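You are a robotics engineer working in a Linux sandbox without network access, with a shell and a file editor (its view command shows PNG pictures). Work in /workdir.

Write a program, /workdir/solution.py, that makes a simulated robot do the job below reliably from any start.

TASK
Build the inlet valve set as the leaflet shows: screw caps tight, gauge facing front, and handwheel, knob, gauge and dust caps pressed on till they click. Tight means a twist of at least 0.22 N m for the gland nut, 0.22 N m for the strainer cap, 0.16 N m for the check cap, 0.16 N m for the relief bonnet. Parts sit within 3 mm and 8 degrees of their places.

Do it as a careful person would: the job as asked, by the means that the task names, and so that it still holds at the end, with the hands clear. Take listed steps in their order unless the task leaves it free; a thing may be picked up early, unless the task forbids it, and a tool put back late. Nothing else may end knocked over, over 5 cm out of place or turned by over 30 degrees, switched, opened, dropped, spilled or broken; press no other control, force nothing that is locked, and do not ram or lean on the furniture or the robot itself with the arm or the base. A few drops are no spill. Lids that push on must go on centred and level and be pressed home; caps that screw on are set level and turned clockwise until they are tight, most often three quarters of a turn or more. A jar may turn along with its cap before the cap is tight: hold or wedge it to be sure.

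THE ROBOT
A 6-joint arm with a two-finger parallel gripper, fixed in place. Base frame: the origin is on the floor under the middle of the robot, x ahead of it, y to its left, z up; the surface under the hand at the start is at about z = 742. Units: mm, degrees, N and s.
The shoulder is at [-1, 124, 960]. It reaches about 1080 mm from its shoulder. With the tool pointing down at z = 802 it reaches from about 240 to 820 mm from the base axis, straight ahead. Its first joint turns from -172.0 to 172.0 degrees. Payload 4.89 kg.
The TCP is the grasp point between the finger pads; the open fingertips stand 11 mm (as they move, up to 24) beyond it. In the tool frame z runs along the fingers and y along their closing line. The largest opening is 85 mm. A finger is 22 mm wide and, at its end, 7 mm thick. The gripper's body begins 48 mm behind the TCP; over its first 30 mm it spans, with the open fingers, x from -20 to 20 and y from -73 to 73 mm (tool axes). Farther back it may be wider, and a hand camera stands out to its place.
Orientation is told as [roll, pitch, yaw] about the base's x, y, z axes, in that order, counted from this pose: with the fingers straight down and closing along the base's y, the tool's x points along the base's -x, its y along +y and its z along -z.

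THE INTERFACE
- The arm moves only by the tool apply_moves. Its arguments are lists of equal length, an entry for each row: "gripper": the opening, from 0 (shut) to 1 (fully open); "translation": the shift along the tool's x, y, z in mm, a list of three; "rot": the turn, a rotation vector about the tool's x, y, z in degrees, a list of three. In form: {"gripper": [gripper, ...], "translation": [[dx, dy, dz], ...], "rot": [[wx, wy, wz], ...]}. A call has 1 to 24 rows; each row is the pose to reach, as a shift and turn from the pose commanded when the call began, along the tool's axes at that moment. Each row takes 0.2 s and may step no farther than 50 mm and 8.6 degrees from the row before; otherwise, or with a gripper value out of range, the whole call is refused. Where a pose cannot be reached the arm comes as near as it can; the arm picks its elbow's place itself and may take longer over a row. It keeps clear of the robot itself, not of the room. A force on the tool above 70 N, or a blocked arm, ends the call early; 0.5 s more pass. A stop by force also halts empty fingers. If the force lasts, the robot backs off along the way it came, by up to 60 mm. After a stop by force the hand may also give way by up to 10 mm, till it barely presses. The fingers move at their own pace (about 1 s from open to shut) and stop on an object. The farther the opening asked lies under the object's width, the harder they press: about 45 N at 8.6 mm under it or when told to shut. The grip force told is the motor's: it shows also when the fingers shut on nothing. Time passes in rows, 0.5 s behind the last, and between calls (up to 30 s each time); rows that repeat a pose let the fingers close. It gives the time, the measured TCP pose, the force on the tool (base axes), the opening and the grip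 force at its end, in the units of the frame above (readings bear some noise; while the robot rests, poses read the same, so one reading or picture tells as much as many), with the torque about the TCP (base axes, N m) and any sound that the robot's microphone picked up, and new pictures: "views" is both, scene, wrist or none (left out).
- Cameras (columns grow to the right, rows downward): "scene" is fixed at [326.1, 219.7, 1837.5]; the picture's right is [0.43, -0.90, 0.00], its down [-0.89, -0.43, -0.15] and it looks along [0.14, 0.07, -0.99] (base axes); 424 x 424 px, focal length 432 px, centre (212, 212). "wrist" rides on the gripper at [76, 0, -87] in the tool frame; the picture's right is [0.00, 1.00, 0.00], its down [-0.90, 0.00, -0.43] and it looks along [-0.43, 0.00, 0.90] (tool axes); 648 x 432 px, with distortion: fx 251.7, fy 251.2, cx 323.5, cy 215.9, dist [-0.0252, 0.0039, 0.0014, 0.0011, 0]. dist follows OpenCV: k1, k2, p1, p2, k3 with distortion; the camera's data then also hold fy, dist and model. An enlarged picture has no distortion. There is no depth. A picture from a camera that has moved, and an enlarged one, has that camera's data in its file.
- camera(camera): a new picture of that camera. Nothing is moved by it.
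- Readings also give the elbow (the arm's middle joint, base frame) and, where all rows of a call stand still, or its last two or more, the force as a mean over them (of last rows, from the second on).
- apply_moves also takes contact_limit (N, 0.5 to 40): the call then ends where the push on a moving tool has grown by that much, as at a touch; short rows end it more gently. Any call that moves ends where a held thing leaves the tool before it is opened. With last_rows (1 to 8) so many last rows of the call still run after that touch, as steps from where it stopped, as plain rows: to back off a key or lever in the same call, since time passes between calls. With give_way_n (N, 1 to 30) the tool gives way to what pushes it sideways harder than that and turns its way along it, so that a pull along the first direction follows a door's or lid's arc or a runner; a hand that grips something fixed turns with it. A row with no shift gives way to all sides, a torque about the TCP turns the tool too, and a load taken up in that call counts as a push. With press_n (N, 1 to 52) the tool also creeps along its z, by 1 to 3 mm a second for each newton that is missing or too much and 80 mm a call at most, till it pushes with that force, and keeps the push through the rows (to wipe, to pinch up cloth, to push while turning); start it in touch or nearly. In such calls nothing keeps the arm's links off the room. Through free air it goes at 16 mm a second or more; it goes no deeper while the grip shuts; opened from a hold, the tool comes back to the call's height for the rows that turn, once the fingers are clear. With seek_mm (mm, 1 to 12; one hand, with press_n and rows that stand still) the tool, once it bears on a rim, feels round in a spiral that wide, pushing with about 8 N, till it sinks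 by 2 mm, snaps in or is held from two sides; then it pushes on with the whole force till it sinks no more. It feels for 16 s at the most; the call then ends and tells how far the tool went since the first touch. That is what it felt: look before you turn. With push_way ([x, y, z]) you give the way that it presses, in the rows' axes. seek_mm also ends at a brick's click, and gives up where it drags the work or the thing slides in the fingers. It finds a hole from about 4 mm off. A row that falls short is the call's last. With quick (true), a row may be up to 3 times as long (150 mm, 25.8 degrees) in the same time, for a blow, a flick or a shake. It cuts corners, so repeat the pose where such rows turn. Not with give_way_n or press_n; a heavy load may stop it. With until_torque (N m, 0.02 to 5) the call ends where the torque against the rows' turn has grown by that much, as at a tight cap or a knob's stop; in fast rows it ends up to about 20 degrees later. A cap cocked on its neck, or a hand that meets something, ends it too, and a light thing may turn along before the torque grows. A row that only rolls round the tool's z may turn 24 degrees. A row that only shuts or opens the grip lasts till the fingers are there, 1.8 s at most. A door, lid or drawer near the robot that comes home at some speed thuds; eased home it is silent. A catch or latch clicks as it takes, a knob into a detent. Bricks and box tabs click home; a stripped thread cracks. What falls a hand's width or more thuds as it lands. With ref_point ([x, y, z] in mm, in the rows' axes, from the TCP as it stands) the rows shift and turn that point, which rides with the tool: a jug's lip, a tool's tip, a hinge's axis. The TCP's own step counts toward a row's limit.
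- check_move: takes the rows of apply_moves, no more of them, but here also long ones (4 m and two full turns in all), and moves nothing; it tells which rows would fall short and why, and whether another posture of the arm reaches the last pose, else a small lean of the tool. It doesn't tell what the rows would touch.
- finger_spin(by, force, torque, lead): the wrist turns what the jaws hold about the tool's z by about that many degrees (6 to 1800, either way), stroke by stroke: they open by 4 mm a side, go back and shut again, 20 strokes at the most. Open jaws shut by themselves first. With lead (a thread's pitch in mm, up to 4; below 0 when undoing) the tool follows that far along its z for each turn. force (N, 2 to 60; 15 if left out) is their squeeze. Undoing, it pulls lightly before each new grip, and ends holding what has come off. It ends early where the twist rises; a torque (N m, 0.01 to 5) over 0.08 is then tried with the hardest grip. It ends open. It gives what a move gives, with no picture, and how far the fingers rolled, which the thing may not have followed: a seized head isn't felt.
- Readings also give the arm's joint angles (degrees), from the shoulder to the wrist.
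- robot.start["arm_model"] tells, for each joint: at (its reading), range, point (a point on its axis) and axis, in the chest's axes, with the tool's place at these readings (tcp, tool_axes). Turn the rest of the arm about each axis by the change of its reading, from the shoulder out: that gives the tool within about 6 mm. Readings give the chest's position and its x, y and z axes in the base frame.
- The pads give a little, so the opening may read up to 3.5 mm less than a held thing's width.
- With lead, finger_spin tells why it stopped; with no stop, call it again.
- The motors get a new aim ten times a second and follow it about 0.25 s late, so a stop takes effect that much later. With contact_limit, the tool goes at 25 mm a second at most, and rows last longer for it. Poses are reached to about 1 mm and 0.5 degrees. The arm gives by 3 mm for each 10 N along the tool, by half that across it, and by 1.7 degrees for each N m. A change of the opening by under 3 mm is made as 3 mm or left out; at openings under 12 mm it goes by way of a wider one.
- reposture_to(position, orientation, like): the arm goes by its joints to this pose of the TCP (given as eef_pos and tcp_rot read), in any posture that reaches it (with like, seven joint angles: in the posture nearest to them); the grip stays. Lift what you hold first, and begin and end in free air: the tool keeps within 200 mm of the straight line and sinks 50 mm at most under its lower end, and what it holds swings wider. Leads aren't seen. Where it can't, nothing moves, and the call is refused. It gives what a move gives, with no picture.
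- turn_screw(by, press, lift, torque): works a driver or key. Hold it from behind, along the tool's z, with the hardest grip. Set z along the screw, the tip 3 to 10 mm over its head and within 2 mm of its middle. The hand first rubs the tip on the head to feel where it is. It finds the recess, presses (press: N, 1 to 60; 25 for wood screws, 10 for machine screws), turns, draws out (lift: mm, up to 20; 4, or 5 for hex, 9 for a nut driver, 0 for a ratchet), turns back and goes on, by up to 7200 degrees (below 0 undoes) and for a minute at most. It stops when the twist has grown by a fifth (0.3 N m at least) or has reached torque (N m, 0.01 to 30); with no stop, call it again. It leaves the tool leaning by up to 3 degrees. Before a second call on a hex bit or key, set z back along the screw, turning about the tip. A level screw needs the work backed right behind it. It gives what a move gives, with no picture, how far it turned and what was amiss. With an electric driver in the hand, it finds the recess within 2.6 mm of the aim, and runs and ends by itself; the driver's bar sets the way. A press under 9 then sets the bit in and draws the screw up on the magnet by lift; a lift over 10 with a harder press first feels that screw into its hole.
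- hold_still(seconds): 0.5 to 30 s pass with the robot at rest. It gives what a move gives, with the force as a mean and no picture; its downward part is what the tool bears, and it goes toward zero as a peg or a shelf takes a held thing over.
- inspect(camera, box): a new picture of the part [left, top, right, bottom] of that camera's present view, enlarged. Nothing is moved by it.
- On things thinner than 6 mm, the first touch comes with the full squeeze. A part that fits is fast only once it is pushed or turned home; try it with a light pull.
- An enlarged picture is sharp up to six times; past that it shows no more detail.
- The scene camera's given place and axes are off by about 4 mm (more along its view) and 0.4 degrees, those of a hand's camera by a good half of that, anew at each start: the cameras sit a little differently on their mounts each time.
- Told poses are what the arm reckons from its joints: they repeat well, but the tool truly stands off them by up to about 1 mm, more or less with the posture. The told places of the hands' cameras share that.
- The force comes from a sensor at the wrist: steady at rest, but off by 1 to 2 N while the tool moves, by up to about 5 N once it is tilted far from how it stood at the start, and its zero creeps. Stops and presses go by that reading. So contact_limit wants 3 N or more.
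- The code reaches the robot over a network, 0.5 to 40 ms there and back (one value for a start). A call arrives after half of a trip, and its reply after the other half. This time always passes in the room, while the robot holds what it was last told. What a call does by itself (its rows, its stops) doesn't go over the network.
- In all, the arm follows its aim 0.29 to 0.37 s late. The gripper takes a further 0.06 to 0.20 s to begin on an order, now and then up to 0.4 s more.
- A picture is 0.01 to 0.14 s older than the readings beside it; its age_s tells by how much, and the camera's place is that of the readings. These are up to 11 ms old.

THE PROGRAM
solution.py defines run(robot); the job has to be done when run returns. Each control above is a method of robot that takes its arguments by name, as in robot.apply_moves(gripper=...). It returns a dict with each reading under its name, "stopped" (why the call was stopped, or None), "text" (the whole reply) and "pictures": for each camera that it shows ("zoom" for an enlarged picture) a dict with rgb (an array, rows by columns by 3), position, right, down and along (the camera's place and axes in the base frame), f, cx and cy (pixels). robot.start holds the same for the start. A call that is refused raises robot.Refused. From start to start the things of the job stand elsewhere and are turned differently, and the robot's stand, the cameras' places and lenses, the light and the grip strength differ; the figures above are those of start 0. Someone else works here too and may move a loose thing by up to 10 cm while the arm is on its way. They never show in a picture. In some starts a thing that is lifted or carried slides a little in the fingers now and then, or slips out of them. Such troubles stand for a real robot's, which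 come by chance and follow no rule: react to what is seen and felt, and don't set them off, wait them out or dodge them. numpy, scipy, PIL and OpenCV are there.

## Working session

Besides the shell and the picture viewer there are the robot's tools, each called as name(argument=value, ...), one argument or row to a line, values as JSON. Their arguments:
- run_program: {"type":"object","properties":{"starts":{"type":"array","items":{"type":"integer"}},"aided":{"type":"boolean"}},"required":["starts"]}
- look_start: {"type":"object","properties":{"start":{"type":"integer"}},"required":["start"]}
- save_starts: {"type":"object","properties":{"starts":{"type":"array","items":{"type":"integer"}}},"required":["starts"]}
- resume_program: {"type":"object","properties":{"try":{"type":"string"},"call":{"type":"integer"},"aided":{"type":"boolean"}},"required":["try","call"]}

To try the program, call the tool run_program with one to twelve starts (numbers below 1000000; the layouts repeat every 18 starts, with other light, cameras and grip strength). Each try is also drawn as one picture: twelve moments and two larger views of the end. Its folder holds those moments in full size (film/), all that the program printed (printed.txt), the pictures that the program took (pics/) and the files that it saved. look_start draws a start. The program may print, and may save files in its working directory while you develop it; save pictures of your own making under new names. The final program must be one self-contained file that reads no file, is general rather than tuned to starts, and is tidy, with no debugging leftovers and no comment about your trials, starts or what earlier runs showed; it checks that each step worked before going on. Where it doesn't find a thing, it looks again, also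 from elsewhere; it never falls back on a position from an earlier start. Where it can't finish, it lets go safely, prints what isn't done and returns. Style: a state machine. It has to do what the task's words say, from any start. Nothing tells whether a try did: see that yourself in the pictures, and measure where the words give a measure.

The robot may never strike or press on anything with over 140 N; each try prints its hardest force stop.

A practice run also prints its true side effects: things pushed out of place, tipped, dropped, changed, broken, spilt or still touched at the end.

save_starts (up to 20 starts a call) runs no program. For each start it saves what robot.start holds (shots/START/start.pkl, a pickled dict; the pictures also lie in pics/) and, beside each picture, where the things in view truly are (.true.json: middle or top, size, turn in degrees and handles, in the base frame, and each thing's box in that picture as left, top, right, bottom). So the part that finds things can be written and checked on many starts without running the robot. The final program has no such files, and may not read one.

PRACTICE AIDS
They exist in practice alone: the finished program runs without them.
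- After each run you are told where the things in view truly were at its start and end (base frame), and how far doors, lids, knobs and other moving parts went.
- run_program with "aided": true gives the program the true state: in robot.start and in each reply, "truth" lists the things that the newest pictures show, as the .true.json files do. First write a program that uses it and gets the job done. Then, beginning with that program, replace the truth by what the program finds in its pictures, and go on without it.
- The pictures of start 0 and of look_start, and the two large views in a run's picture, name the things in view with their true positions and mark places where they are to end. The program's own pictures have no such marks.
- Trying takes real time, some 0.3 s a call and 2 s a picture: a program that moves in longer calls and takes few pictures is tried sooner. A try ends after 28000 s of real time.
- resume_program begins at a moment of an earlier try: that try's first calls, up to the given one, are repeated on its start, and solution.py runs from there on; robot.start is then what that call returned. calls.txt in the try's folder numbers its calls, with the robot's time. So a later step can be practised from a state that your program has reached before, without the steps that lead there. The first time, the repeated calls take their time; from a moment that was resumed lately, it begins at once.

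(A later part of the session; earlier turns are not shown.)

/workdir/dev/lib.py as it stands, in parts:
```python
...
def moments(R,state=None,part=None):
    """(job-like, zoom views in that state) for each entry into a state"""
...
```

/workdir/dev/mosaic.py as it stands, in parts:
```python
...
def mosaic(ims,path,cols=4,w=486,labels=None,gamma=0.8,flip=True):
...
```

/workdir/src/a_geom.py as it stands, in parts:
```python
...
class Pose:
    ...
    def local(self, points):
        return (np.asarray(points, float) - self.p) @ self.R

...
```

run_program(
  starts=[3,7,10,14,16,17],
  aided=true,
)

```text
start 3: the program ran to its end; ended at 1487 s after 768 calls; force stops 0; side effects: vs wheel on the floor; picture: runs/019_start3/film.png
truly, at the start (base frame, mm): seat bush middle [315.0, 571.0, 739.0], turned -70.0 degrees; tap spindle middle [398.0, 381.0, 740.0], turned -71.0 degrees; strainer basket middle [767.0, 465.0, 760.0], turned 133.0 degrees; fibre seal middle [545.0, 395.0, 755.0], turned -54.0 degrees; fibre seal middle [663.0, 233.0, 755.0], turned -54.0 degrees; check poppet middle [499.0, 359.0, 760.0], turned 123.0 degrees; check spring middle [708.0, 559.0, 757.0], turned 99.0 degrees; relief piston middle [800.0, 176.0, 769.0], turned 61.0 degrees; relief spring middle [847.0, 135.0, 760.0], turned 95.0 degrees; spring collar middle [846.0, 237.0, 756.0], turned -54.0 degrees; gland nut middle [372.0, 478.0, 746.0], turned -70.0 degrees; tap handwheel middle [521.0, 681.0, 750.0], turned -54.0 degrees; strainer cap middle [563.0, 625.0, 762.0], turned -54.0 degrees; check cap middle [604.0, 314.0, 763.0], turned -54.0 degrees; relief bonnet middle [745.0, 219.0, 761.0], turned 22.0 degrees; test knob middle [807.0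, 36.0, 751.0], turned -54.0 degrees
truly, at the end (base frame, mm): fibre seal middle [772.0, 273.0, 751.0], turned -54.0 degrees; gland nut middle [651.0, 512.0, 809.0], turned -76.0 degrees; strainer cap middle [690.0, 459.0, 813.0], turned -57.0 degrees; check cap middle [729.0, 406.0, 815.0], turned -98.0 degrees; relief bonnet middle [768.0, 353.0, 827.0], turned -152.0 degrees; test knob middle [807.0, 36.0, 751.0], turned -54.0 degrees; pressure gauge middle [928.0, 124.0, 786.0], turned -54.0 degrees; dust cap middle [461.0, 637.0, 752.0], turned -54.0 degrees; dust cap middle [766.0, 92.0, 752.0], turned -54.0 degrees; valve body middle [720.0, 399.0, 776.0], turned -54.0 degrees; valve kit board middle [680.0, 370.0, 746.0], turned -54.0 degrees; valve set leaflet middle [898.0, 600.0, 864.0], turned -52.0 degrees
check poppet, INSERT: EXP dropped at lane
gauge seal, INSERT: EXP dropped at front
check cap, INSERT: EXP dropped at front
handwheel, INSERT: EXP dropped at front
handwheel, SURVEY: the part is nowhere in sight
handwheel, SURVEY: the part is nowhere in sight
handwheel, SURVEY: the part is nowhere in sight
handwheel, SURVEY: the part is nowhere in sight
EXP GIVE UP handwheel

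start 7: the program ran to its end; ended at 1049 s after 628 calls; force stops 1, the hardest at 70 N; side effects: none; picture: runs/019_start7/film.png
truly, at the start (base frame, mm): seat bush middle [101.0, 478.0, 765.0], turned 44.0 degrees; tap spindle middle [90.0, 632.0, 783.0], turned -60.0 degrees; strainer basket middle [333.0, 409.0, 774.0], turned -131.0 degrees; fibre seal middle [260.0, 406.0, 768.0], turned -40.0 degrees; fibre seal middle [413.0, 276.0, 768.0], turned -40.0 degrees; check poppet middle [172.0, 350.0, 762.0], turned 159.0 degrees; relief piston middle [420.0, 329.0, 783.0], turned 132.0 degrees; relief spring middle [467.0, 189.0, 773.0], turned -161.0 degrees; spring collar middle [590.0, 323.0, 770.0], turned -40.0 degrees; gland nut middle [156.0, 531.0, 771.0], turned -159.0 degrees; tap handwheel middle [171.0, 679.0, 764.0], turned -40.0 degrees; strainer cap middle [231.0, 612.0, 775.0], turned -82.0 degrees; check cap middle [321.0, 345.0, 776.0], turned 125.0 degrees; relief bonnet middle [602.0, 265.0, 774.0], turned 68.0 degrees; test knob middle [599.0, 118.0, 765.0], turned -40.0 degrees; pressure gauge middle [696.0, 232.0, 799.0], turned -40.0 degrees
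truly, at the end (base frame, mm): strainer basket middle [387.0, 503.0, 822.0], turned -131.0 degrees; fibre seal middle [387.0, 504.0, 825.0], turned -41.0 degrees; fibre seal middle [537.0, 374.0, 825.0], turned -40.0 degrees; check poppet middle [437.0, 460.0, 822.0], turned 159.0 degrees; check spring middle [437.0, 460.0, 829.0], turned 140.0 degrees; relief piston middle [488.0, 417.0, 831.0], turned 132.0 degrees; spring collar middle [487.0, 417.0, 852.0], turned -85.0 degrees; gland nut middle [336.0, 545.0, 823.0], turned -172.0 degrees; tap handwheel middle [171.0, 679.0, 764.0], turned -40.0 degrees; strainer cap middle [473.0, 617.0, 763.0], turned -58.0 degrees; check cap middle [321.0, 345.0, 776.0], turned 125.0 degrees; relief bonnet middle [602.0, 265.0, 775.0], turned 68.0 degrees; test knob middle [599.0, 118.0, 765.0], turned -40.0 degrees; pressure gauge middle [696.0, 232.0, 799.0], turned -40.0 degrees; dust cap middle [144.0, 618.0, 766.0], turned 115.0 degrees; dust cap middle [534.0, 176.0, 766.0], turned 53.0 degrees
tap spindle, INSERT: EXP dropped at front
filter seal, INSERT: EXP dropped at near
strainer cap, INSERT: EXP dropped at site
strainer cap, LOCATE: the part isn't where it was last seen
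strainer cap, SURVEY: the part is nowhere in sight
strainer cap, LOCATE: the part isn't where it was last seen
strainer cap, SURVEY: the part is nowhere in sight
EXP GIVE UP strainer cap

start 10: the program ran to its end; ended at 1629 s after 947 calls; force stops 0; side effects: none; picture: runs/019_start10/film.png
truly, at the start (base frame, mm): seat bush middle [317.0, 490.0, 765.0], turned 161.0 degrees; tap spindle middle [409.0, 346.0, 771.0], turned 45.0 degrees; strainer basket middle [462.0, 442.0, 774.0], turned 149.0 degrees; fibre seal middle [522.0, 343.0, 769.0], turned -48.0 degrees; fibre seal middle [657.0, 195.0, 769.0], turned -48.0 degrees; check poppet middle [382.0, 509.0, 774.0], turned -67.0 degrees; check spring middle [623.0, 324.0, 771.0], turned -140.0 degrees; relief piston middle [636.0, 125.0, 783.0], turned 51.0 degrees; relief spring middle [694.0, 10.0, 762.0], turned -143.0 degrees; spring collar middle [839.0, 219.0, 770.0], turned -48.0 degrees; gland nut middle [360.0, 435.0, 771.0], turned -97.0 degrees; tap handwheel middle [467.0, 625.0, 764.0], turned -48.0 degrees; strainer cap middle [514.0, 573.0, 776.0], turned -48.0 degrees; check cap middle [589.0, 269.0, 776.0], turned -48.0 degrees; relief bonnet middle [725.0, 189.0, 775.0], turned 46.0 degrees; test knob middle [821.0, 34.0, 765.0], turned 34.0 degrees
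truly, at the end (base frame, mm): fibre seal middle [793.0, 276.0, 826.0], turned -32.0 degrees; check poppet middle [706.0, 378.0, 824.0], turned -40.0 degrees; check spring middle [769.0, 436.0, 763.0], turned -6.0 degrees; relief piston middle [749.0, 324.0, 831.0], turned 51.0 degrees; spring collar middle [749.0, 325.0, 852.0], turned -93.0 degrees; gland nut middle [614.0, 471.0, 823.0], turned -147.0 degrees; tap handwheel middle [467.0, 625.0, 764.0], turned -48.0 degrees; strainer cap middle [659.0, 422.0, 827.0], turned -50.0 degrees; check cap middle [736.0, 514.0, 767.0], turned -67.0 degrees; relief bonnet middle [725.0, 189.0, 775.0], turned 46.0 degrees; test knob middle [821.0, 34.0, 765.0], turned 34.0 degrees; pressure gauge middle [933.0, 116.0, 800.0], turned -48.0 degrees; dust cap middle [412.0, 574.0, 766.0], turned -48.0 degrees; dust cap middle [775.0, 66.0, 766.0], turned -48.0 degrees; valve body middle [695.0, 365.0, 790.0], turned -47.0 degrees; valve set leaflet middle [897.0, 506.0, 878.0], turned -50.0 degrees
seat bush, PICK: the part has moved
check poppet, INSERT: EXP dropped at near
check poppet, SET_DOWN: the part slipped out of the fingers
tap spindle, INSERT: EXP dropped at front
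check spring, INSERT: EXP dropped at site
gland nut, INSERT: the part slipped out of the fingers
check cap, INSERT: EXP dropped at near
check cap, SURVEY: the part is nowhere in sight
check cap, LOCATE: the part isn't where it was last seen
check cap, SURVEY: the part is nowhere in sight
check cap, SURVEY: the part is nowhere in sight
EXP GIVE UP check cap

start 14: the program ran to its end; ended at 1966 s after 1014 calls; force stops 0; side effects: none; picture: runs/019_start14/film.png
truly, at the start (base frame, mm): seat bush middle [276.0, 475.0, 752.0], turned 165.0 degrees; tap spindle middle [482.0, 481.0, 782.0], turned -84.0 degrees; strainer basket middle [637.0, 311.0, 773.0], turned -36.0 degrees; fibre seal middle [535.0, 341.0, 767.0], turned -49.0 degrees; fibre seal middle [666.0, 191.0, 767.0], turned -49.0 degrees; check poppet middle [445.0, 457.0, 773.0], turned 99.0 degrees; check spring middle [821.0, 360.0, 770.0], turned 72.0 degrees; relief piston middle [609.0, 75.0, 751.0], turned -50.0 degrees; relief spring middle [633.0, 154.0, 772.0], turned 127.0 degrees; spring collar middle [848.0, 210.0, 769.0], turned -49.0 degrees; gland nut middle [496.0, 283.0, 770.0], turned -102.0 degrees; tap handwheel middle [486.0, 624.0, 763.0], turned -49.0 degrees; strainer cap middle [532.0, 571.0, 774.0], turned -49.0 degrees; check cap middle [600.0, 266.0, 775.0], turned -49.0 degrees; relief bonnet middle [731.0, -17.0, 768.0], turned -19.0 degrees; test knob middle [828.0, 6.0, 764.0], turned -49.0 degrees
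truly, at the end (base frame, mm): fibre seal middle [804.0, 269.0, 824.0], turned -49.0 degrees; gland nut middle [631.0, 468.0, 821.0], turned -117.0 degrees; tap handwheel middle [631.0, 467.0, 863.0], turned -48.0 degrees; strainer cap middle [674.0, 418.0, 826.0], turned -52.0 degrees; check cap middle [718.0, 368.0, 827.0], turned -43.0 degrees; relief bonnet middle [761.0, 319.0, 839.0], turned -19.0 degrees; test knob middle [761.0, 319.0, 870.0], turned -49.0 degrees; pressure gauge middle [804.0, 269.0, 851.0], turned -48.0 degrees; dust cap middle [618.0, 413.0, 807.0], turned -34.0 degrees; dust cap middle [748.0, 263.0, 807.0], turned 118.0 degrees; valve body middle [709.0, 360.0, 789.0], turned -49.0 degrees; valve kit board middle [672.0, 328.0, 759.0], turned -49.0 degrees; valve set leaflet middle [990.0, 429.0, 876.0], turned -54.0 degrees
relief piston, INSERT: EXP dropped at near
check spring, INSERT: EXP dropped at lane
check spring, LOCATE: the part isn't where it was last seen
spring collar, INSERT: EXP dropped at lane
red dust cap, INSERT: EXP dropped at near
The valve set is built.

start 16: the program ran to its end; ended at 630 s after 425 calls; force stops 0; side effects: none; picture: runs/019_start16/film.png
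truly, at the start (base frame, mm): seat bush middle [268.0, 464.0, 748.0], turned 142.0 degrees; tap spindle middle [325.0, 664.0, 778.0], turned 87.0 degrees; strainer basket middle [505.0, 691.0, 769.0], turned -18.0 degrees; fibre seal middle [419.0, 454.0, 764.0], turned -41.0 degrees; fibre seal middle [569.0, 322.0, 764.0], turned -41.0 degrees; check poppet middle [189.0, 645.0, 757.0], turned -117.0 degrees; check spring middle [462.0, 682.0, 766.0], turned -48.0 degrees; relief piston middle [466.0, 299.0, 766.0], turned 132.0 degrees; relief spring middle [726.0, 99.0, 769.0], turned -164.0 degrees; spring collar middle [747.0, 365.0, 765.0], turned -41.0 degrees; gland nut middle [226.0, 582.0, 767.0], turned 79.0 degrees; tap handwheel middle [334.0, 728.0, 759.0], turned -41.0 degrees; strainer cap middle [386.0, 682.0, 771.0], turned -41.0 degrees; check cap middle [504.0, 369.0, 772.0], turned -131.0 degrees; relief bonnet middle [565.0, 125.0, 758.0], turned 61.0 degrees; test knob middle [753.0, 160.0, 760.0], turned -41.0 degrees
truly, at the end (base frame, mm): seat bush middle [498.0, 591.0, 808.0], turned 139.0 degrees; tap spindle middle [497.0, 592.0, 834.0], turned 87.0 degrees; strainer basket middle [547.0, 548.0, 817.0], turned -18.0 degrees; fibre seal middle [548.0, 548.0, 821.0], turned -42.0 degrees; fibre seal middle [695.0, 417.0, 821.0], turned -41.0 degrees; check poppet middle [597.0, 505.0, 817.0], turned -117.0 degrees; check spring middle [576.0, 468.0, 764.0], turned -56.0 degrees; relief piston middle [646.0, 461.0, 826.0], turned 132.0 degrees; relief spring middle [726.0, 99.0, 769.0], turned -164.0 degrees; spring collar middle [747.0, 365.0, 765.0], turned -41.0 degrees; gland nut middle [226.0, 582.0, 767.0], turned 79.0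 degrees; tap handwheel middle [334.0, 728.0, 759.0], turned -41.0 degrees; strainer cap middle [386.0, 682.0, 771.0], turned -41.0 degrees; check cap middle [504.0, 369.0, 772.0], turned -131.0 degrees; relief bonnet middle [565.0, 125.0, 758.0], turned 61.0 degrees; test knob middle [753.0, 160.0, 760.0], turned -41.0 degrees
check spring, INSERT: EXP dropped at near
check spring, LOCATE: the part isn't where it was last seen
check spring, LOCATE: the part isn't where it was last seen
check spring, LOCATE: the part isn't where it was last seen
check spring, LOCATE: the part isn't where it was last seen
EXP GIVE UP check spring

start 17: the program ran to its end; ended at 400 s after 259 calls; force stops 0; side effects: none; picture: runs/019_start17/film.png
truly, at the start (base frame, mm): seat bush middle [461.0, 232.0, 752.0], turned 45.0 degrees; tap spindle middle [396.0, 433.0, 782.0], turned 175.0 degrees; strainer basket middle [581.0, 278.0, 773.0], turned 29.0 degrees; fibre seal middle [529.0, 303.0, 767.0], turned -59.0 degrees; fibre seal middle [631.0, 131.0, 767.0], turned -59.0 degrees; check poppet middle [466.0, 311.0, 773.0], turned -155.0 degrees; check spring middle [572.0, 362.0, 770.0], turned 107.0 degrees; relief piston middle [631.0, 47.0, 782.0], turned 65.0 degrees; relief spring middle [642.0, -63.0, 760.0], turned -160.0 degrees; spring collar middle [814.0, 117.0, 769.0], turned -59.0 degrees; gland nut middle [377.0, 492.0, 770.0], turned -90.0 degrees; tap handwheel middle [529.0, 602.0, 763.0], turned -55.0 degrees; strainer cap middle [569.0, 530.0, 774.0], turned -59.0 degrees; check cap middle [574.0, 196.0, 775.0], turned -78.0 degrees; relief bonnet middle [720.0, -136.0, 770.0], turned -59.0 degrees; test knob middle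 [756.0, -80.0, 764.0], turned -59.0 degrees
truly, at the end (base frame, mm): seat bush middle [646.0, 409.0, 812.0], turned 44.0 degrees; tap spindle middle [396.0, 433.0, 782.0], turned 175.0 degrees; strainer basket middle [644.0, 333.0, 778.0], turned 22.0 degrees; fibre seal middle [529.0, 303.0, 767.0], turned -59.0 degrees; fibre seal middle [631.0, 131.0, 767.0], turned -59.0 degrees; check poppet middle [466.0, 311.0, 773.0], turned -155.0 degrees; relief spring middle [642.0, -63.0, 760.0], turned -160.0 degrees; spring collar middle [814.0, 117.0, 769.0], turned -59.0 degrees; gland nut middle [377.0, 492.0, 770.0], turned -90.0 degrees; tap handwheel middle [529.0, 602.0, 763.0], turned -55.0 degrees; strainer cap middle [569.0, 530.0, 774.0], turned -59.0 degrees; check cap middle [574.0, 196.0, 775.0], turned -78.0 degrees; relief bonnet middle [720.0, -136.0, 770.0], turned -59.0 degrees; test knob middle [756.0, -80.0, 764.0], turned -59.0 degrees; pressure gauge middle [885.0, -3.0, 798.0], turned -59.0 degrees; dust cap middle [468.0, 552.0, 765.0], turned -59.0 degrees
strainer basket, INSERT: EXP dropped at front
strainer basket, LOCATE: the part isn't where it was last seen
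strainer basket, SURVEY: the part is nowhere in sight
strainer basket, LOCATE: the part isn't where it was last seen
strainer basket, LOCATE: the part isn't where it was last seen
EXP GIVE UP strainer basket
```

```bash
cd /workdir && ./tr 019_start10 "check spring, INSERT: EXP" "== LOCATE relief spring" 130 | grep -vE "^ #|measure" | head -22; ./tr 019_start10 "== NEXT_STEP strainer cap" "== LOCATE" 130 | grep -vE "^ #|measure" | head -6;  grep -n -E "above 70|exceed|blocked|70 N" runs/019_start7/trace.txt | cut -c1-300; ./py - <<'E'
from dev.lib import *
ims=[]
for r,nm,st in((10,'check spring','VERIFY'),(16,'check spring','LOCATE'),(17,'strainer basket','VERIFY'),(10,'check cap','VERIFY'),(7,'strainer cap','VERIFY')):
    R=Run('019_start%d'%r)
    j=list(moments(R,st,nm))[st=='LOCATE']; 
    if len(ims)<6: ims+=[v.rgb for v in j.get()]
    T=[t for l in R.log for t in l[3].get('truth') or [] if t['name']==nm]
    print(nm,j.body.local(T[-1]['centre']),T[-1]['tilt'])
    for l in R.log:
        if l[1]=='apply_moves' and 'left the tool' in str(l[3]['stopped']): print('   slip',l[0],j.body.local(l[3]['eef_pos']),l[3]['stopped'][:20])
mosaic(ims,'/workdir/pics/m.png',3,450)
E
```

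```text
check spring INSERT: EXP dropped at site
== RECOVER check spring #501 t=796 
== VERIFY check spring #503 t=800 
 presence 0.13 505 507 0.2 0.1 58. ax 0. -0. 90.
 presence 0.29 505 507 3.6 -2.5 57.6 ax-3.5 5.3 83.6
 presence 0.14 505 507 5.5 -1.6 62.5 ax-3. 0.1 87. 
 presence -0.03 505 507 -1.1 -2.7 67.9 ax-3.6 6. 82.9
 presence -0.13 505 507 -1.1 0.4 71.9 ax 0.9 1.1 88.5
 presence -0.14 505 507 1.3 3. 76.6 ax 0. -6.7 83.3
 presence -0.25 505 507 0.9 2.8 81.8 ax 1.7 -4.2 85.4
== SURVEY check spring #507 t=805 
 survey check spring 35.5 69.8 8.7 ax44.4 45.6 0. ; relief spring 261.2 -252.9 -10.5 ax 0. 0. 90.; spring collar 205.2 -4.9 8.6 ax
== LOCATE check spring #543 t=827 35.5 69.8 8.7 ax44.4 45.6 0. 
 cands 546 548 1.61 35.7 70.3 5.8 ax44.3 45.7 0. | 1.60 35.7 70.2 6. ax44.4 45.6 0. | 0.87 44. 70.6 -0. ax 0. 0. 90.
== PICK check spring #548 t=865 35.7 70.3 5.8 ax44.3 45.7 0. 
 fit pick 550 d 0.18 -0.1 -0.03 rot 0. 0. 0. 0.40
 mark 1.64
== SET_DOWN check spring #554 t=880 
== LOCATE check spring #561 t=893 -142.3 -165. 5.8 ax-37.4 52.6 0.2
 cands 563 565 1.45 -141.4 -165.1 5.8 ax-37.4 52.6 0.2 | 1.44 -158.1 -143.3 5.9 ax 37.3 -52.7 0. | 1.09 -145.2 -160.1 0.9 ax 0. 0.
== PICK check spring #565 t=898 -141.4 -165.1 5.8 ax-37.4 52.6 0.2
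 fit pick 567 d -0.7 0.19 0.0 rot 0. 0. 0. 0.28
== NEXT_STEP strainer cap #761 t=1400 -65.9 -0.4 51.5 ax-0.2 0.4 89.5
== VERIFY check spring #761 t=1400 -0.1 -0.4 57.7 ax 0.3 0.2 89.7
 presence 0.88 763 765 -0.3 -0.4 57.8 ax 0.4 0.1 89.6
 presence 0.81 763 765 2.5 -0.3 58.1 ax-6. -0.2 84. 
 presence 0.86 763 765 -0.6 -0.4 57.9 ax 1.2 -0.1 88.8
 presence 0.76 763 765 -0.5 -0.3 63.7 ax 1.5 -1.6 87.8
375:   # 308 apply  [-65.6, 0.7, 94.7] 49.6 F [-0.8, -0.1, -0.8] Tz 0.0 gap 25.5 0.1 {'stopped': 'stopped in row 3: the force on the tool passed its limit at 70 N (the readings are from after the stop); the commanded pose is now the measured one', 'stops so far': '1, the hardest at 70 N'}
376:   # 309 apply  [-65.5, 0.4, 94.6] 49.6 F [-0.8, -1.0, 3.8] Tz 0.0 gap 25.5 0.4 {'stops so far': '1, the hardest at 70 N'}
377:   # 310 apply  [-65.5, 0.4, 94.5] 49.6 F [-2.1, -1.9, 8.4] Tz 0.03 gap 25.5 0.6 {'stops so far': '1, the hardest at 70 N'}
378:   # 311 apply  [-65.5, 0.4, 94.5] 49.6 F [-3.2, -2.6, 13.3] Tz 0.01 gap 25.5 1.0 {'stops so far': '1, the hardest at 70 N'}
379:   # 312 apply  [-65.6, 0.4, 94.4] 49.6 F [-4.3, -3.4, 17.4] Tz 0.0 gap 26.1 2.0 {'stops so far': '1, the hardest at 70 N'}
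380:   # 313 apply  [-65.8, 0.2, 122.1] 49.5 F [-0.8, 0.0, -0.3] Tz -0.01 gap 25.5 0.1 {'stops so far': '1, the hardest at 70 N'}
382:   # 314 apply  [-58.9, 50.4, 166.3] 119.7 F [-0.2, -0.7, -0.3] Tz 0.0 gap 25.5 0.0 {'stops so far': '1, the hardest at 70 N'}
383:   # 316 apply  [-92.7, -43.8, 166.0] 119.7 F [0.2, 0.0, -0.9] Tz 0.0 gap 25.5 0.0 {'stops so far': '1, the hardest at 70 N'}
393:   # 318 apply  [50.0, -145.4, 145.6] 49.6 F [-0.7, -0.2, -0.2] Tz 0.0 gap 25.5 0.0 {'stops so far': '1, the hardest at 70 N'}
394:   # 320 apply  [150.0, -145.6, 144.8] 49.6 F [-1.5, -0.3, 0.0] Tz -0.01 gap 25.5 0.1 {'stops so far': '1, the hardest at 70 N'}
397:   # 322 apply  [99.9, -154.8, 49.7] 50.1 F [-0.2, -0.5, 0.3] Tz 0.0 gap 45.5 0.0 {'stops so far': '1, the hardest at 70 N'}
400:   # 324 apply  [100.1, -154.7, 42.0] 49.6 F [-0.2, -1.0, 0.4] Tz 0.0 gap 45.5 0.2 {'stops so far': '1, the hardest at 70 N'}
401:   # 325 apply {'contact_limit': 5} [99.9, -154.5, 33.1] 49.6 F [-0.1, -0.1, 0.3] Tz 0.01 gap 45.5 0.0 {'stops so far': '1, the hardest at 70 N'}
402:   # 326 apply  [99.9, -154.5, 33.2] 49.6 F [-0.1, -0.1, 0.5] Tz 0.01 gap 30.4 47.1 {'stops so far': '1, the hardest at 70 N'}
403:   # 327 apply {'contact_limit': 12} [99.8, -154.8, 42.9] 49.6 F [-0.7, -0.9, -0.6] Tz -0.01 gap 30.4 47.2 {'stops so far': '1, the hardest at 70 N'}
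405:   # 328 apply  [131.2, 15.8, 105.1] 50.1 F [-0.4, 0.1, -0.5] Tz 0.0 gap 30.4 46.8 {'stops so far': '1, the hardest at 70 N'}
419:   # 331 apply  [132.3, 0.2, 94.2] 50.1 F [0.0, -0.5, -0.1] Tz 0.0 gap 30.4 47.1 {'stops so far': '1, the hardest at 70 N'}
420:   # 332 apply {'contact_limit': 5} [132.1, 0.3, 90.3] 50.1 F [0.6, -0.5, 2.2] Tz 0.01 gap 30.4 47.3 {'stops so far': '1, the hardest at 70 N'}
422:   # 333 apply  [131.9, 0.0, 89.5] 50.1 F [-0.3, -0.5, 0.1] Tz 0.01 gap 42.3 0.1 {'stops so far': '1, the hardest at 70 N'}
423:   # 334 apply  [131.9, 0.3, 108.4] 50.1 F [-0.6, -1.0, -0.7] Tz -0.02 gap 42.3 0.1 {'stops so far': '1, the hardest at 70 N'}
425:   # 335 apply  [82.3, 9.8, 166.0] 49.6 F [-0.7, -0.3, 0.0] Tz -0.02 gap 42.3 0.0 {'stops so far': '1, the hardest at 70 N'}
426:   # 337 apply  [182.5, 9.5, 166.0] 49.6 F [-0.7, 0.5, -0.4] Tz -0.01 gap 42.3 0.1 {'stops so far': '1, the hardest at 70 N'}
433:   # 339 apply  [50.2, 9.7, 148.3] 49.6 F [-0.4, -0.8, 0.3] Tz 0.0 gap 42.3 0.0 {'stops so far': '1, the hardest at 70 N'}
434:   # 341 apply  [-50.1, 9.6, 147.3] 49.6 F [-0.5, -0.6, 0.1] Tz -0.02 gap 42.3 0.0 {'stops so far': '1, the hardest at 70 N'}
444:   # 343 apply  [-151.3, -82.8, 148.7] 49.6 F [-0.3, -0.2, 0.1] Tz 0.0 gap 42.3 0.0 {'stops so far': '1, the hardest at 70 N'}
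445:   # 345 apply  [-251.3, -82.9, 148.6] 50.1 F [-0.2, -0.4, -0.1] Tz 0.0 gap 42.3 0.1 {'stops so far': '1, the hardest at 70 N'}
448:   # 347 apply  [-200.7, -91.8, 63.6] 49.6 F [-0.2, 0.4, 1.0] Tz -0.01 gap 27.3 0.0 {'stops so far': '1, the hardest at 70 N'}
451:   # 349 apply  [-200.7, -91.9, 56.6] 49.6 F [-0.3, -0.4, 0.0] Tz -0.01 gap 27.3 0.1 {'stops so far': '1, the hardest at 70 N'}
452:   # 350 apply {'contact_limit': 5} [-200.9, -91.6, 36.6] 49.6 F [-0.4, -0.4, -0.3] Tz 0.0 gap 27.3 0.0 {'stops so far': '1, the hardest at 70 N'}
453:   # 351 apply  [-201.0, -91.5, 36.8] 49.6 F [-0.3, -0.6, 0.1] Tz 0.0 gap 12.5 34.6 {'stops so far': '1, the hardest at 70 N'}
454:   # 352 apply {'contact_limit': 12} [-200.6, -91.7, 46.9] 49.6 F [-0.3, -0.4, 0.2] Tz -0.01 gap 12.5 34.0 {'stops so far': '1, the hardest at 70 N'}
456:   # 353 apply  [-1.1, 7.5, 133.7] 50.2 F [-0.5, -0.5, -0.5] Tz 0.01 gap 12.5 34.0 {'stops so far': '1, the hardest at 70 N'}
471:   # 356 apply  [0.1, 1.0, 122.3] 50.2 F [-0.3, -0.3, -0.2] Tz 0.01 gap 12.5 34.6 {'stops so far': '1, the hardest at 70 N'}
472:   # 357 apply {'contact_limit': 5} [0.0, 1.2, 94.8] 50.2 F [0.1, 0.0, 1.5] Tz 0.0 gap 12.5 34.1 {'stops so far': '1, the hardest at 70 N'}
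474:   # 358 apply  [-0.2, 1.2, 93.7] 50.2 F [-0.1, -0.9, 0.5] Tz 0.01 gap 24.9 0.0 {'stops so far': '1, the hardest at 70 N'}
475:   # 359 apply  [0.2, 1.3, 123.8] 50.2 F [-1.2, -0.6, -0.8] Tz -0.02 gap 24.9 0.1 {'stops so far': '1, the hardest at 70 N'}
477:   # 360 apply  [50.1, 9.5, 158.3] 49.7 F [-0.4, -0.5, -0.6] Tz -0.01 gap 24.9 0.0 {'stops so far': '1, the hardest at 70 N'}
478:   # 362 apply  [-50.3, 9.9, 157.4] 49.7 F [0.7, -0.6, -0.1] Tz 0.0 gap 24.9 0.0 {'stops so far': '1, the hardest at 70 N'}
489:   # 364 apply  [16.2, 9.8, 163.5] 49.7 F [0.1, 0.2, -0.3] Tz -0.02 gap 24.9 0.0 {'stops so far': '1, the hardest at 70 N'}
490:   # 366 apply  [116.2, 10.2, 162.6] 49.7 F [-0.2, -0.3, -0.6] Tz -0.02 gap 24.9 0.0 {'stops so far': '1, the hardest at 70 N'}
500:   # 368 apply  [148.2, -176.7, 152.9] 50.0 F [-0.2, 0.3, 0.3] Tz 0.0 gap 24.9 0.1 {'stops so far': '1, the hardest at 70 N'}
501:   # 370 apply  [247.5, -176.8, 152.0] 49.5 F [-0.9, -0.2, -0.2] Tz -0.01 gap 24.9 0.1 {'stops so far': '1, the hardest at 70 N'}
504:   # 372 apply  [197.7, -186.1, 68.6] 49.5 F [-0.1, -0.4, 0.2] Tz 0.0 gap 30.7 0.0 {'stops so far': '1, the hardest at 70 N'}
507:   # 374 apply  [197.8, -186.2, 61.8] 50.0 F [-0.4, 0.4, 0.0] Tz 0.01 gap 30.7 0.1 {'stops so far': '1, the hardest at 70 N'}
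508:   # 375 apply {'contact_limit': 5} [198.1, -186.2, 39.8] 50.0 F [-0.2, -0.5, 0.3] Tz -0.01 gap 30.7 0.1 {'stops so far': '1, the hardest at 70 N'}
509:   # 376 apply  [198.0, -186.2, 39.9] 50.0 F [-0.3, 0.0, 0.2] Tz 0.0 gap 16.5 37.3 {'stops so far': '1, the hardest at 70 N'}
510:   # 377 apply {'contact_limit': 12} [197.9, -186.0, 50.0] 50.0 F [-0.4, -0.4, -1.2] Tz -0.02 gap 16.5 36.9 {'stops so far': '1, the hardest at 70 N'}
512:   # 378 apply  [65.9, 7.6, 154.6] 50.0 F [-0.4, -0.3, -0.4] Tz -0.02 gap 16.5 37.2 {'stops so far': '1, the hardest at 70 N'}
527:   # 381 apply  [66.6, -0.0, 143.5] 50.0 F [0.1, 0.0, 0.4] Tz 0.0 gap 16.5 37.3 {'stops so far': '1, the hardest at 70 N'}
528:   # 382 apply {'contact_limit': 5} [66.7, 0.3, 119.9] 50.0 F [-0.4, -0.8, -0.1] Tz 0.01 gap 16.5 37.2 {'stops so far': '1, the hardest at 70 N'}
529:   # 383 apply {'contact_limit': 5} [66.4, 0.4, 97.9] 50.0 F [-0.3, -0.5, 3.0] Tz 0.01 gap 16.5 36.4 {'stops so far': '1, the hardest at 70 N'}
531:   # 384 apply  [66.5, 0.2, 96.8] 50.0 F [-0.3, -0.3, 0.1] Tz 0.01 gap 28.1 0.1 {'stops so far': '1, the hardest at 70 N'}
532:   # 385 apply  [66.4, 0.2, 138.5] 50.0 F [-1.0, 0.2, -0.5] Tz -0.02 gap 28.1 0.0 {'stops so far': '1, the hardest at 70 N'}
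534:   # 386 apply  [116.0, 10.2, 177.7] 49.5 F [-0.6, 0.2, -0.4] Tz -0.03 gap 28.1 0.1 {'stops so far': '1, the hardest at 70 N'}
535:   # 388 apply  [16.3, 10.3, 178.3] 49.6 F [-0.2, -0.5, -0.4] Tz 0.0 gap 28.1 0.1 {'stops so far': '1, the hardest at 70 N'}
550:   # 390 apply  [154.9, 4.2, 148.2] 49.5 F [-0.7, 0.0, 0.4] Tz -0.02 gap 28.1 0.0 {'stops so far': '1, the hardest at 70 N'}
551:   # 392 apply  [254.9, 5.0, 148.1] 49.9 F [-0.7, -0.1, 0.1] Tz -0.01 gap 28.1 0.0 {'stops so far': '1, the hardest at 70 N'}
554:   # 394 apply  [204.9, -5.4, 53.3] 94.9 F [-0.3, -0.3, -0.1] Tz 0.0 gap 33.9 0.1 {'stops so far': '1, the hardest at 70 N'}
557:   # 396 apply  [205.1, -5.3, 46.4] 94.9 F [-0.9, -0.3, 0.1] Tz 0.0 gap 33.9 0.1 {'stops so far': '1, the hardest at 70 N'}
558:   # 397 apply {'contact_limit': 5} [205.3, -5.2, 34.2] 94.9 F [-0.3, 0.0, -0.5] Tz 0.0 gap 33.9 0.0 {'stops so far': '1, the hardest at 70 N'}
559:   # 398 apply  [205.3, -5.2, 34.2] 94.9 F [-0.3, -0.3, -0.8] Tz 0.01 gap 18.8 49.0 {'stops so far': '1, the hardest at 70 N'}
560:   # 399 apply {'contact_limit': 12} [205.0, -5.2, 44.3] 94.9 F [0.0, -0.8, -0.2] Tz -0.02 gap 18.8 49.4 {'stops so far': '1, the hardest at 70 N'}
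562:   # 400 apply  [66.1, 10.1, 139.7] 49.9 F [0.1, -0.7, -0.7] Tz -0.02 gap 18.8 48.7 {'stops so far': '1, the hardest at 70 N'}
563:   # 401 apply  [66.2, 10.2, 139.8] 49.9 F [0.0, -0.7, -0.6] Tz -0.02 gap 18.8 49.1 {'stops so far': '1, the hardest at 70 N'}
578:   # 404 apply  [66.6, 0.9, 128.5] 49.9 F [-1.0, 0.2, 0.7] Tz 0.0 gap 18.8 48.3 {'stops so far': '1, the hardest at 70 N'}
579:   # 405 apply {'contact_limit': 5} [66.1, 0.7, 116.0] 49.9 F [-0.3, -0.5, 3.1] Tz -0.01 gap 18.8 48.7 {'stops so far': '1, the hardest at 70 N'}
581:   # 406 apply  [66.5, 1.0, 115.2] 49.9 F [-0.4, -0.3, 0.1] Tz 0.0 gap 30.7 0.1 {'stops so far': '1, the hardest at 70 N'}
582:   # 407 apply  [66.1, 0.7, 138.7] 49.9 F [-0.3, 0.0, -0.5] Tz -0.03 gap 30.7 0.1 {'stops so far': '1, the hardest at 70 N'}
584:   # 408 apply  [116.3, 9.6, 191.2] 49.9 F [-0.3, -0.4, 0.0] Tz -0.02 gap 30.7 0.3 {'stops so far': '1, the hardest at 70 N'}
585:   # 410 apply  [16.1, 10.4, 190.9] 49.4 F [0.5, -0.3, -0.1] Tz -0.02 gap 30.7 0.0 {'stops so far': '1, the hardest at 70 N'}
593:   # 412 apply  [-124.5, 50.6, 162.2] 119.6 F [0.4, -0.4, 0.1] Tz -0.02 gap 30.7 0.1 {'stops so far': '1, the hardest at 70 N'}
594:   # 414 apply  [-158.8, -43.8, 162.9] 119.5 F [0.2, -0.3, -0.3] Tz -0.01 gap 30.7 0.0 {'stops so far': '1, the hardest at 70 N'}
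603:   # 416 apply  [-210.4, -116.6, 148.4] 50.1 F [0.6, -0.7, -0.5] Tz 0.0 gap 30.7 0.1 {'stops so far': '1, the hardest at 70 N'}
604:   # 418 apply  [-310.1, -117.2, 148.9] 49.7 F [0.9, -0.3, 0.3] Tz -0.01 gap 30.7 0.1 {'stops so far': '1, the hardest at 70 N'}
607:   # 420 apply  [-260.0, -126.8, 64.5] 49.6 F [-0.7, -0.5, -0.4] Tz -0.01 gap 53.6 0.1 {'stops so far': '1, the hardest at 70 N'}
610:   # 422 apply  [-260.0, -126.9, 57.8] 49.6 F [-0.1, 0.0, -0.3] Tz -0.01 gap 53.6 0.0 {'stops so far': '1, the hardest at 70 N'}
611:   # 423 apply {'contact_limit': 5} [-259.9, -126.7, 33.7] 49.6 F [0.1, -0.3, -0.1] Tz 0.02 gap 53.6 0.2 {'stops so far': '1, the hardest at 70 N'}
612:   # 424 apply  [-260.0, -126.8, 33.7] 49.6 F [0.1, -0.6, 0.2] Tz 0.01 gap 38.9 47.6 {'stops so far': '1, the hardest at 70 N'}
613:   # 425 apply {'contact_limit': 12} [-260.0, -127.0, 43.2] 49.6 F [-0.3, -0.6, -1.5] Tz -0.02 gap 38.9 47.6 {'stops so far': '1, the hardest at 70 N'}
615:   # 426 apply  [-132.2, 20.4, 155.5] 50.0 F [-0.5, -0.2, -1.1] Tz -0.01 gap 38.9 47.7 {'stops so far': '1, the hardest at 70 N'}
629:   # 429 apply  [-131.9, 1.0, 144.4] 50.1 F [0.5, -0.5, -1.2] Tz -0.01 gap 38.9 47.7 {'stops so far': '1, the hardest at 70 N'}
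630:   # 430 apply {'contact_limit': 5} [-132.1, 1.3, 113.2] 50.1 F [0.4, -0.9, -0.8] Tz 0.01 gap 38.9 48.0 {'stops so far': '1, the hardest at 70 N'}
631:   # 431 apply {'contact_limit': 5} [-131.9, 0.7, 90.2] 50.1 F [0.5, -0.3, 0.4] Tz 0.01 gap 38.3 47.8 {'stopped': "stopped in row 14: the force on the tool changed by as much as was asked; the commanded pose now lies on the row's line, as far along as the tool got", 'stops so far': '1, the harde
633:   # 432 apply {'press_n': 8, 'until_torque': 0.3} [-132.0, 0.8, 89.8] -40.1 F [-2.0, 1.3, 6.7] Tz 0.04 gap 38.3 47.6 {'stops so far': '1, the hardest at 70 N'}
634:   # 433 apply  [-132.0, 0.8, 89.8] -40.1 F [-0.6, -0.5, 0.2] Tz -0.01 gap 49.9 0.0 {'stops so far': '1, the hardest at 70 N'}
635:   # 434 apply  [-132.1, 0.8, 89.0] -40.1 F [0.0, -0.4, 0.8] Tz -0.01 gap 49.9 0.0 {'stops so far': '1, the hardest at 70 N'}
636:   # 435 finge {'by': 1080, 'force': 25, 'torque': 0.31, 'lead': 1.7} [-132.0, 1.1, 85.8] -99.7 F [0.2, 0.0, 0.1] Tz 0.0 gap 58.0 0.1 {'stops so far': '1, the hardest at 70 N', 'fingers rolled': 960.0, 'strokes': 6}
637:   # 436 finge {'by': 1080, 'force': 25, 'torque': 0.31, 'lead': 1.7} [-131.8, 0.9, 86.1] 98.5 F [-0.6, -0.9, -0.4] Tz -0.01 gap 58.0 0.2 {'stopped': 'the twist at the wrist rose to the torque asked for', 'stops so far': '1, the hardest at 70 N', 'fingers rolled': 37.0, 'strokes': 2}
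638:   # 437 apply  [-131.9, 1.0, 86.1] 98.5 F [-0.9, -0.9, -0.3] Tz -0.02 gap 51.9 0.1 {'stops so far': '1, the hardest at 70 N'}
639:   # 438 apply  [-131.9, 0.6, 146.3] 98.5 F [-0.4, -0.1, -0.4] Tz -0.03 gap 51.9 0.1 {'stops so far': '1, the hardest at 70 N'}
641:   # 439 apply  [-82.1, 10.1, 181.4] 49.8 F [-0.2, 0.1, -1.0] Tz 0.0 gap 51.9 0.0 {'stops so far': '1, the hardest at 70 N'}
642:   # 441 apply  [-182.0, 10.2, 181.8] 49.8 F [-0.2, -0.1, -0.2] Tz -0.02 gap 51.9 0.1 {'stops so far': '1, the hardest at 70 N'}
660:   # 443 apply  [-92.6, -44.0, 166.3] 119.6 F [-1.1, 0.1, 0.1] Tz 0.0 gap 51.9 0.1 {'stops so far': '1, the hardest at 70 N'}
661:   # 445 apply  [-58.2, 50.3, 165.6] 119.6 F [-0.7, -0.7, -0.3] Tz -0.01 gap 51.9 0.1 {'stops so far': '1, the hardest at 70 N'}
671:   # 447 apply  [-206.7, -6.9, 152.5] 49.7 F [-0.6, 0.2, -0.3] Tz 0.01 gap 51.9 0.0 {'stops so far': '1, the hardest at 70 N'}
672:   # 449 apply  [-307.0, -7.1, 152.4] 49.7 F [-0.4, -1.0, 0.2] Tz 0.0 gap 51.9 0.1 {'stops so far': '1, the hardest at 70 N'}
675:   # 451 apply  [-255.6, -16.4, 72.9] 49.7 F [-0.6, -0.5, 0.1] Tz 0.01 gap 44.1 0.0 {'stops so far': '1, the hardest at 70 N'}
678:   # 453 apply  [-256.0, -17.0, 66.2] 49.7 F [0.6, -0.3, -0.4] Tz -0.01 gap 44.1 0.0 {'stops so far': '1, the hardest at 70 N'}
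679:   # 454 apply {'contact_limit': 5} [-256.1, -16.7, 48.0] 49.7 F [-0.2, 0.2, 0.2] Tz 0.01 gap 44.1 0.1 {'stops so far': '1, the hardest at 70 N'}
680:   # 455 apply  [-256.1, -16.5, 48.2] 49.7 F [-0.1, -0.5, 0.2] Tz 0.01 gap 29.9 48.0 {'stops so far': '1, the hardest at 70 N'}
681:   # 456 apply {'contact_limit': 12} [-256.3, -17.1, 57.7] 49.7 F [-0.2, -0.3, -0.4] Tz -0.01 gap 29.9 48.0 {'stops so far': '1, the hardest at 70 N'}
683:   # 457 apply  [-65.5, 20.7, 143.3] 49.8 F [-0.9, -0.8, -0.3] Tz 0.0 gap 29.9 47.5 {'stops so far': '1, the hardest at 70 N'}
684:   # 458 apply  [-65.5, 20.7, 143.3] 49.8 F [-0.7, -0.9, -0.2] Tz 0.0 gap 38.3 0.1 {'stops so far': '1, the hardest at 70 N'}
685:   # 459 apply  [-65.5, 20.7, 143.3] 49.8 F [-0.3, -0.9, -0.3] Tz -0.01 gap 21.2 0.1 {'stops so far': '1, the hardest at 70 N'}
688:   # 460 hold_ {'seconds': 2} [-65.5, 20.7, 143.3] 49.8 F [-0.7, -0.7, 0.1] Tz 0.0 gap 21.2 0.1 {'stops so far': '1, the hardest at 70 N'}
689:   # 461 apply  [-65.6, 20.7, 147.8] 49.8 F [-0.1, -1.0, -0.6] Tz -0.01 gap 21.2 0.0 {'stops so far': '1, the hardest at 70 N'}
691:   # 462 apply  [-58.6, 50.7, 163.8] 120.0 F [-0.5, -0.5, -1.2] Tz 0.01 gap 21.2 0.1 {'stops so far': '1, the hardest at 70 N'}
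692:   # 464 apply  [-92.7, -44.2, 163.8] 119.9 F [0.1, -0.2, 0.1] Tz 0.01 gap 21.2 0.1 {'stops so far': '1, the hardest at 70 N'}
704:   # 466 apply  [307.4, -181.7, 331.5] 49.8 F [-0.7, -0.1, 0.2] Tz -0.02 gap 0.0 36.2 {'stops so far': '1, the hardest at 70 N'}
705:   # 473 apply  [27.5, -170.7, 331.1] 49.6 F [0.0, -0.5, 0.3] Tz 0.0 gap 0.0 36.6 {'stops so far': '1, the hardest at 70 N'}
706:   # 480 apply  [-251.4, -179.8, 330.3] 49.5 F [-0.5, -1.0, -0.6] Tz -0.01 gap 0.0 36.8 {'stops so far': '1, the hardest at 70 N'}
707:   # 487 apply  [-101.8, 5.6, 329.4] 134.5 F [-0.4, -0.8, -0.2] Tz 0.0 gap 0.0 36.7 {'stops so far': '1, the hardest at 70 N'}
708:   # 494 apply  [137.7, 5.1, 330.3] -21.5 F [-1.0, 0.5, 0.2] Tz -0.01 gap 0.0 36.8 {'stops so far': '1, the hardest at 70 N'}
709:   # 495 apply  [158.6, 4.8, 330.1] -34.9 F [-1.3, -0.1, 0.0] Tz 0.0 gap 0.0 36.6 {'stops so far': '1, the hardest at 70 N'}
712:   # 502 apply  [322.8, -35.2, 190.8] 107.1 F [-0.4, -0.3, -0.1] Tz -0.01 gap 0.0 36.6 {'stops so far': '1, the hardest at 70 N'}
713:   # 503 apply  [336.8, -38.0, 178.9] 119.8 F [-1.0, -0.4, 0.3] Tz 0.0 gap 0.0 37.0 {'stops so far': '1, the hardest at 70 N'}
714:   # 505 apply  [371.0, 54.9, 179.4] 119.7 F [-1.0, -1.0, -0.7] Tz -0.01 gap 0.0 36.6 {'stops so far': '1, the hardest at 70 N'}
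718:   # 507 hold_ {'seconds': 2} [371.0, 54.9, 179.5] 119.7 F [-0.6, -0.7, -1.1] Tz 0.0 gap 0.0 37.1 {'stops so far': '1, the hardest at 70 N'}
719:   # 508 apply  [371.2, 55.1, 184.5] 119.7 F [-0.5, -0.8, -0.5] Tz -0.01 gap 0.0 36.9 {'stops so far': '1, the hardest at 70 N'}
721:   # 509 apply  [255.6, -171.1, 330.6] 49.9 F [0.1, -0.6, -0.8] Tz -0.01 gap 0.0 36.5 {'stops so far': '1, the hardest at 70 N'}
722:   # 516 apply  [-24.6, -181.0, 330.2] 49.7 F [-0.5, -1.1, -0.1] Tz 0.0 gap 0.0 36.6 {'stops so far': '1, the hardest at 70 N'}
723:   # 523 apply  [-304.0, -172.2, 330.2] 49.9 F [0.5, -1.3, -0.1] Tz 0.0 gap 0.0 36.0 {'stops so far': '1, the hardest at 70 N'}
724:   # 530 apply  [-153.6, 12.7, 329.9] 134.5 F [-0.7, -0.2, -0.4] Tz 0.0 gap 0.0 36.8 {'stops so far': '1, the hardest at 70 N'}
725:   # 537 apply  [85.0, 12.0, 329.8] -21.6 F [-0.9, -0.2, -0.1] Tz 0.0 gap 0.0 36.8 {'stops so far': '1, the hardest at 70 N'}
726:   # 538 apply  [106.2, 12.3, 330.1] -35.2 F [-0.7, 0.2, -0.4] Tz 0.0 gap 0.0 36.5 {'stops so far': '1, the hardest at 70 N'}
730:   # 545 hold_ {'seconds': 2} [106.1, 12.2, 330.1] -35.2 F [-0.6, -0.2, -0.3] Tz 0.0 gap 0.0 36.6 {'stops so far': '1, the hardest at 70 N'}
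731:   # 546 apply  [106.0, 12.2, 334.9] -35.2 F [-0.6, -0.5, -0.5] Tz -0.01 gap 0.0 36.7 {'stops so far': '1, the hardest at 70 N'}
733:   # 547 apply  [-16.2, 10.0, 163.3] 49.7 F [-0.4, -0.8, -0.1] Tz 0.01 gap 0.0 36.5 {'stops so far': '1, the hardest at 70 N'}
734:   # 549 apply  [-116.8, 9.8, 163.3] 49.6 F [-0.4, -1.3, -0.1] Tz 0.0 gap 0.0 36.7 {'stops so far': '1, the hardest at 70 N'}
746:   # 551 apply  [279.9, -219.8, 330.4] 49.9 F [-0.3, 0.1, 0.2] Tz -0.01 gap 0.0 36.4 {'stops so far': '1, the hardest at 70 N'}
747:   # 558 apply  [0.1, -169.4, 329.4] 49.5 F [-0.5, -1.0, -0.2] Tz 0.0 gap 0.0 36.7 {'stops so far': '1, the hardest at 70 N'}
748:   # 565 apply  [-280.3, -219.6, 329.3] 50.0 F [-0.6, -0.4, -0.3] Tz 0.02 gap 0.0 36.1 {'stops so far': '1, the hardest at 70 N'}
749:   # 572 apply  [-129.9, -35.0, 329.4] 134.6 F [-0.6, -0.5, -0.2] Tz 0.0 gap 0.0 36.3 {'stops so far': '1, the hardest at 70 N'}
750:   # 579 apply  [109.6, -35.5, 330.0] -21.6 F [-1.1, -0.5, 0.2] Tz 0.01 gap 0.0 36.8 {'stops so far': '1, the hardest at 70 N'}
751:   # 580 apply  [130.5, -35.8, 330.2] -35.5 F [0.1, -0.1, -0.5] Tz 0.0 gap 0.0 36.4 {'stops so far': '1, the hardest at 70 N'}
754:   # 587 apply  [303.4, 10.8, 182.5] 49.7 F [-0.4, -0.7, -0.5] Tz 0.01 gap 0.0 36.8 {'stops so far': '1, the hardest at 70 N'}
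755:   # 589 apply  [402.9, 10.9, 182.5] 49.7 F [-0.4, 0.0, 0.3] Tz 0.0 gap 0.0 36.9 {'stops so far': '1, the hardest at 70 N'}
759:   # 591 hold_ {'seconds': 2} [402.8, 11.0, 182.6] 49.7 F [-1.0, -0.4, -0.4] Tz 0.0 gap 0.0 36.6 {'stops so far': '1, the hardest at 70 N'}
760:   # 592 apply  [403.0, 11.2, 187.2] 49.7 F [-0.3, -0.6, -0.5] Tz 0.0 gap 0.0 36.3 {'stops so far': '1, the hardest at 70 N'}
762:   # 593 apply  [304.5, -172.8, 330.3] 49.7 F [0.0, -0.2, -0.2] Tz 0.0 gap 0.0 36.6 {'stops so far': '1, the hardest at 70 N'}
763:   # 600 apply  [24.1, -183.5, 330.1] 49.8 F [0.0, -0.1, -0.2] Tz 0.01 gap 0.0 36.9 {'stops so far': '1, the hardest at 70 N'}
764:   # 607 apply  [-255.7, -173.2, 330.5] 49.9 F [-1.0, 0.2, -0.3] Tz 0.02 gap 0.0 36.5 {'stops so far': '1, the hardest at 70 N'}
765:   # 614 apply  [-105.6, 12.2, 330.2] 134.8 F [-0.5, -0.3, -0.6] Tz -0.01 gap 0.0 36.6 {'stops so far': '1, the hardest at 70 N'}
766:   # 621 apply  [133.2, 12.5, 330.2] -21.6 F [-0.8, -0.7, 0.1] Tz 0.01 gap 0.0 36.9 {'stops so far': '1, the hardest at 70 N'}
767:   # 622 apply  [154.3, 12.4, 330.2] -35.4 F [-0.5, -0.9, -0.1] Tz 0.01 gap 0.0 36.6 {'stops so far': '1, the hardest at 70 N'}
check spring [-2.26 90.14  5.66] 90
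   slip 210 [-101.53 -116.8    53.66] stopped in row 16: t
   slip 458 [-65.17  -0.58 117.66] stopped in row 5: th
   slip 665 [-164.68 -129.24   47.96] stopped in row 7: th
check spring [  9.02 -40.5   11.33] 90
   slip 208 [-65.24   0.52 116.43] stopped in row 5: th
strainer basket [-67.17 -40.61  22.23] 0
check cap [-82.09 118.43   9.66] 81
   slip 210 [-101.53 -116.8    53.66] stopped in row 16: t
   slip 458 [-65.17  -0.58 117.66] stopped in row 5: th
   slip 665 [-164.68 -129.24   47.96] stopped in row 7: th
strainer cap [-73.76 143.88   5.33] 0
```

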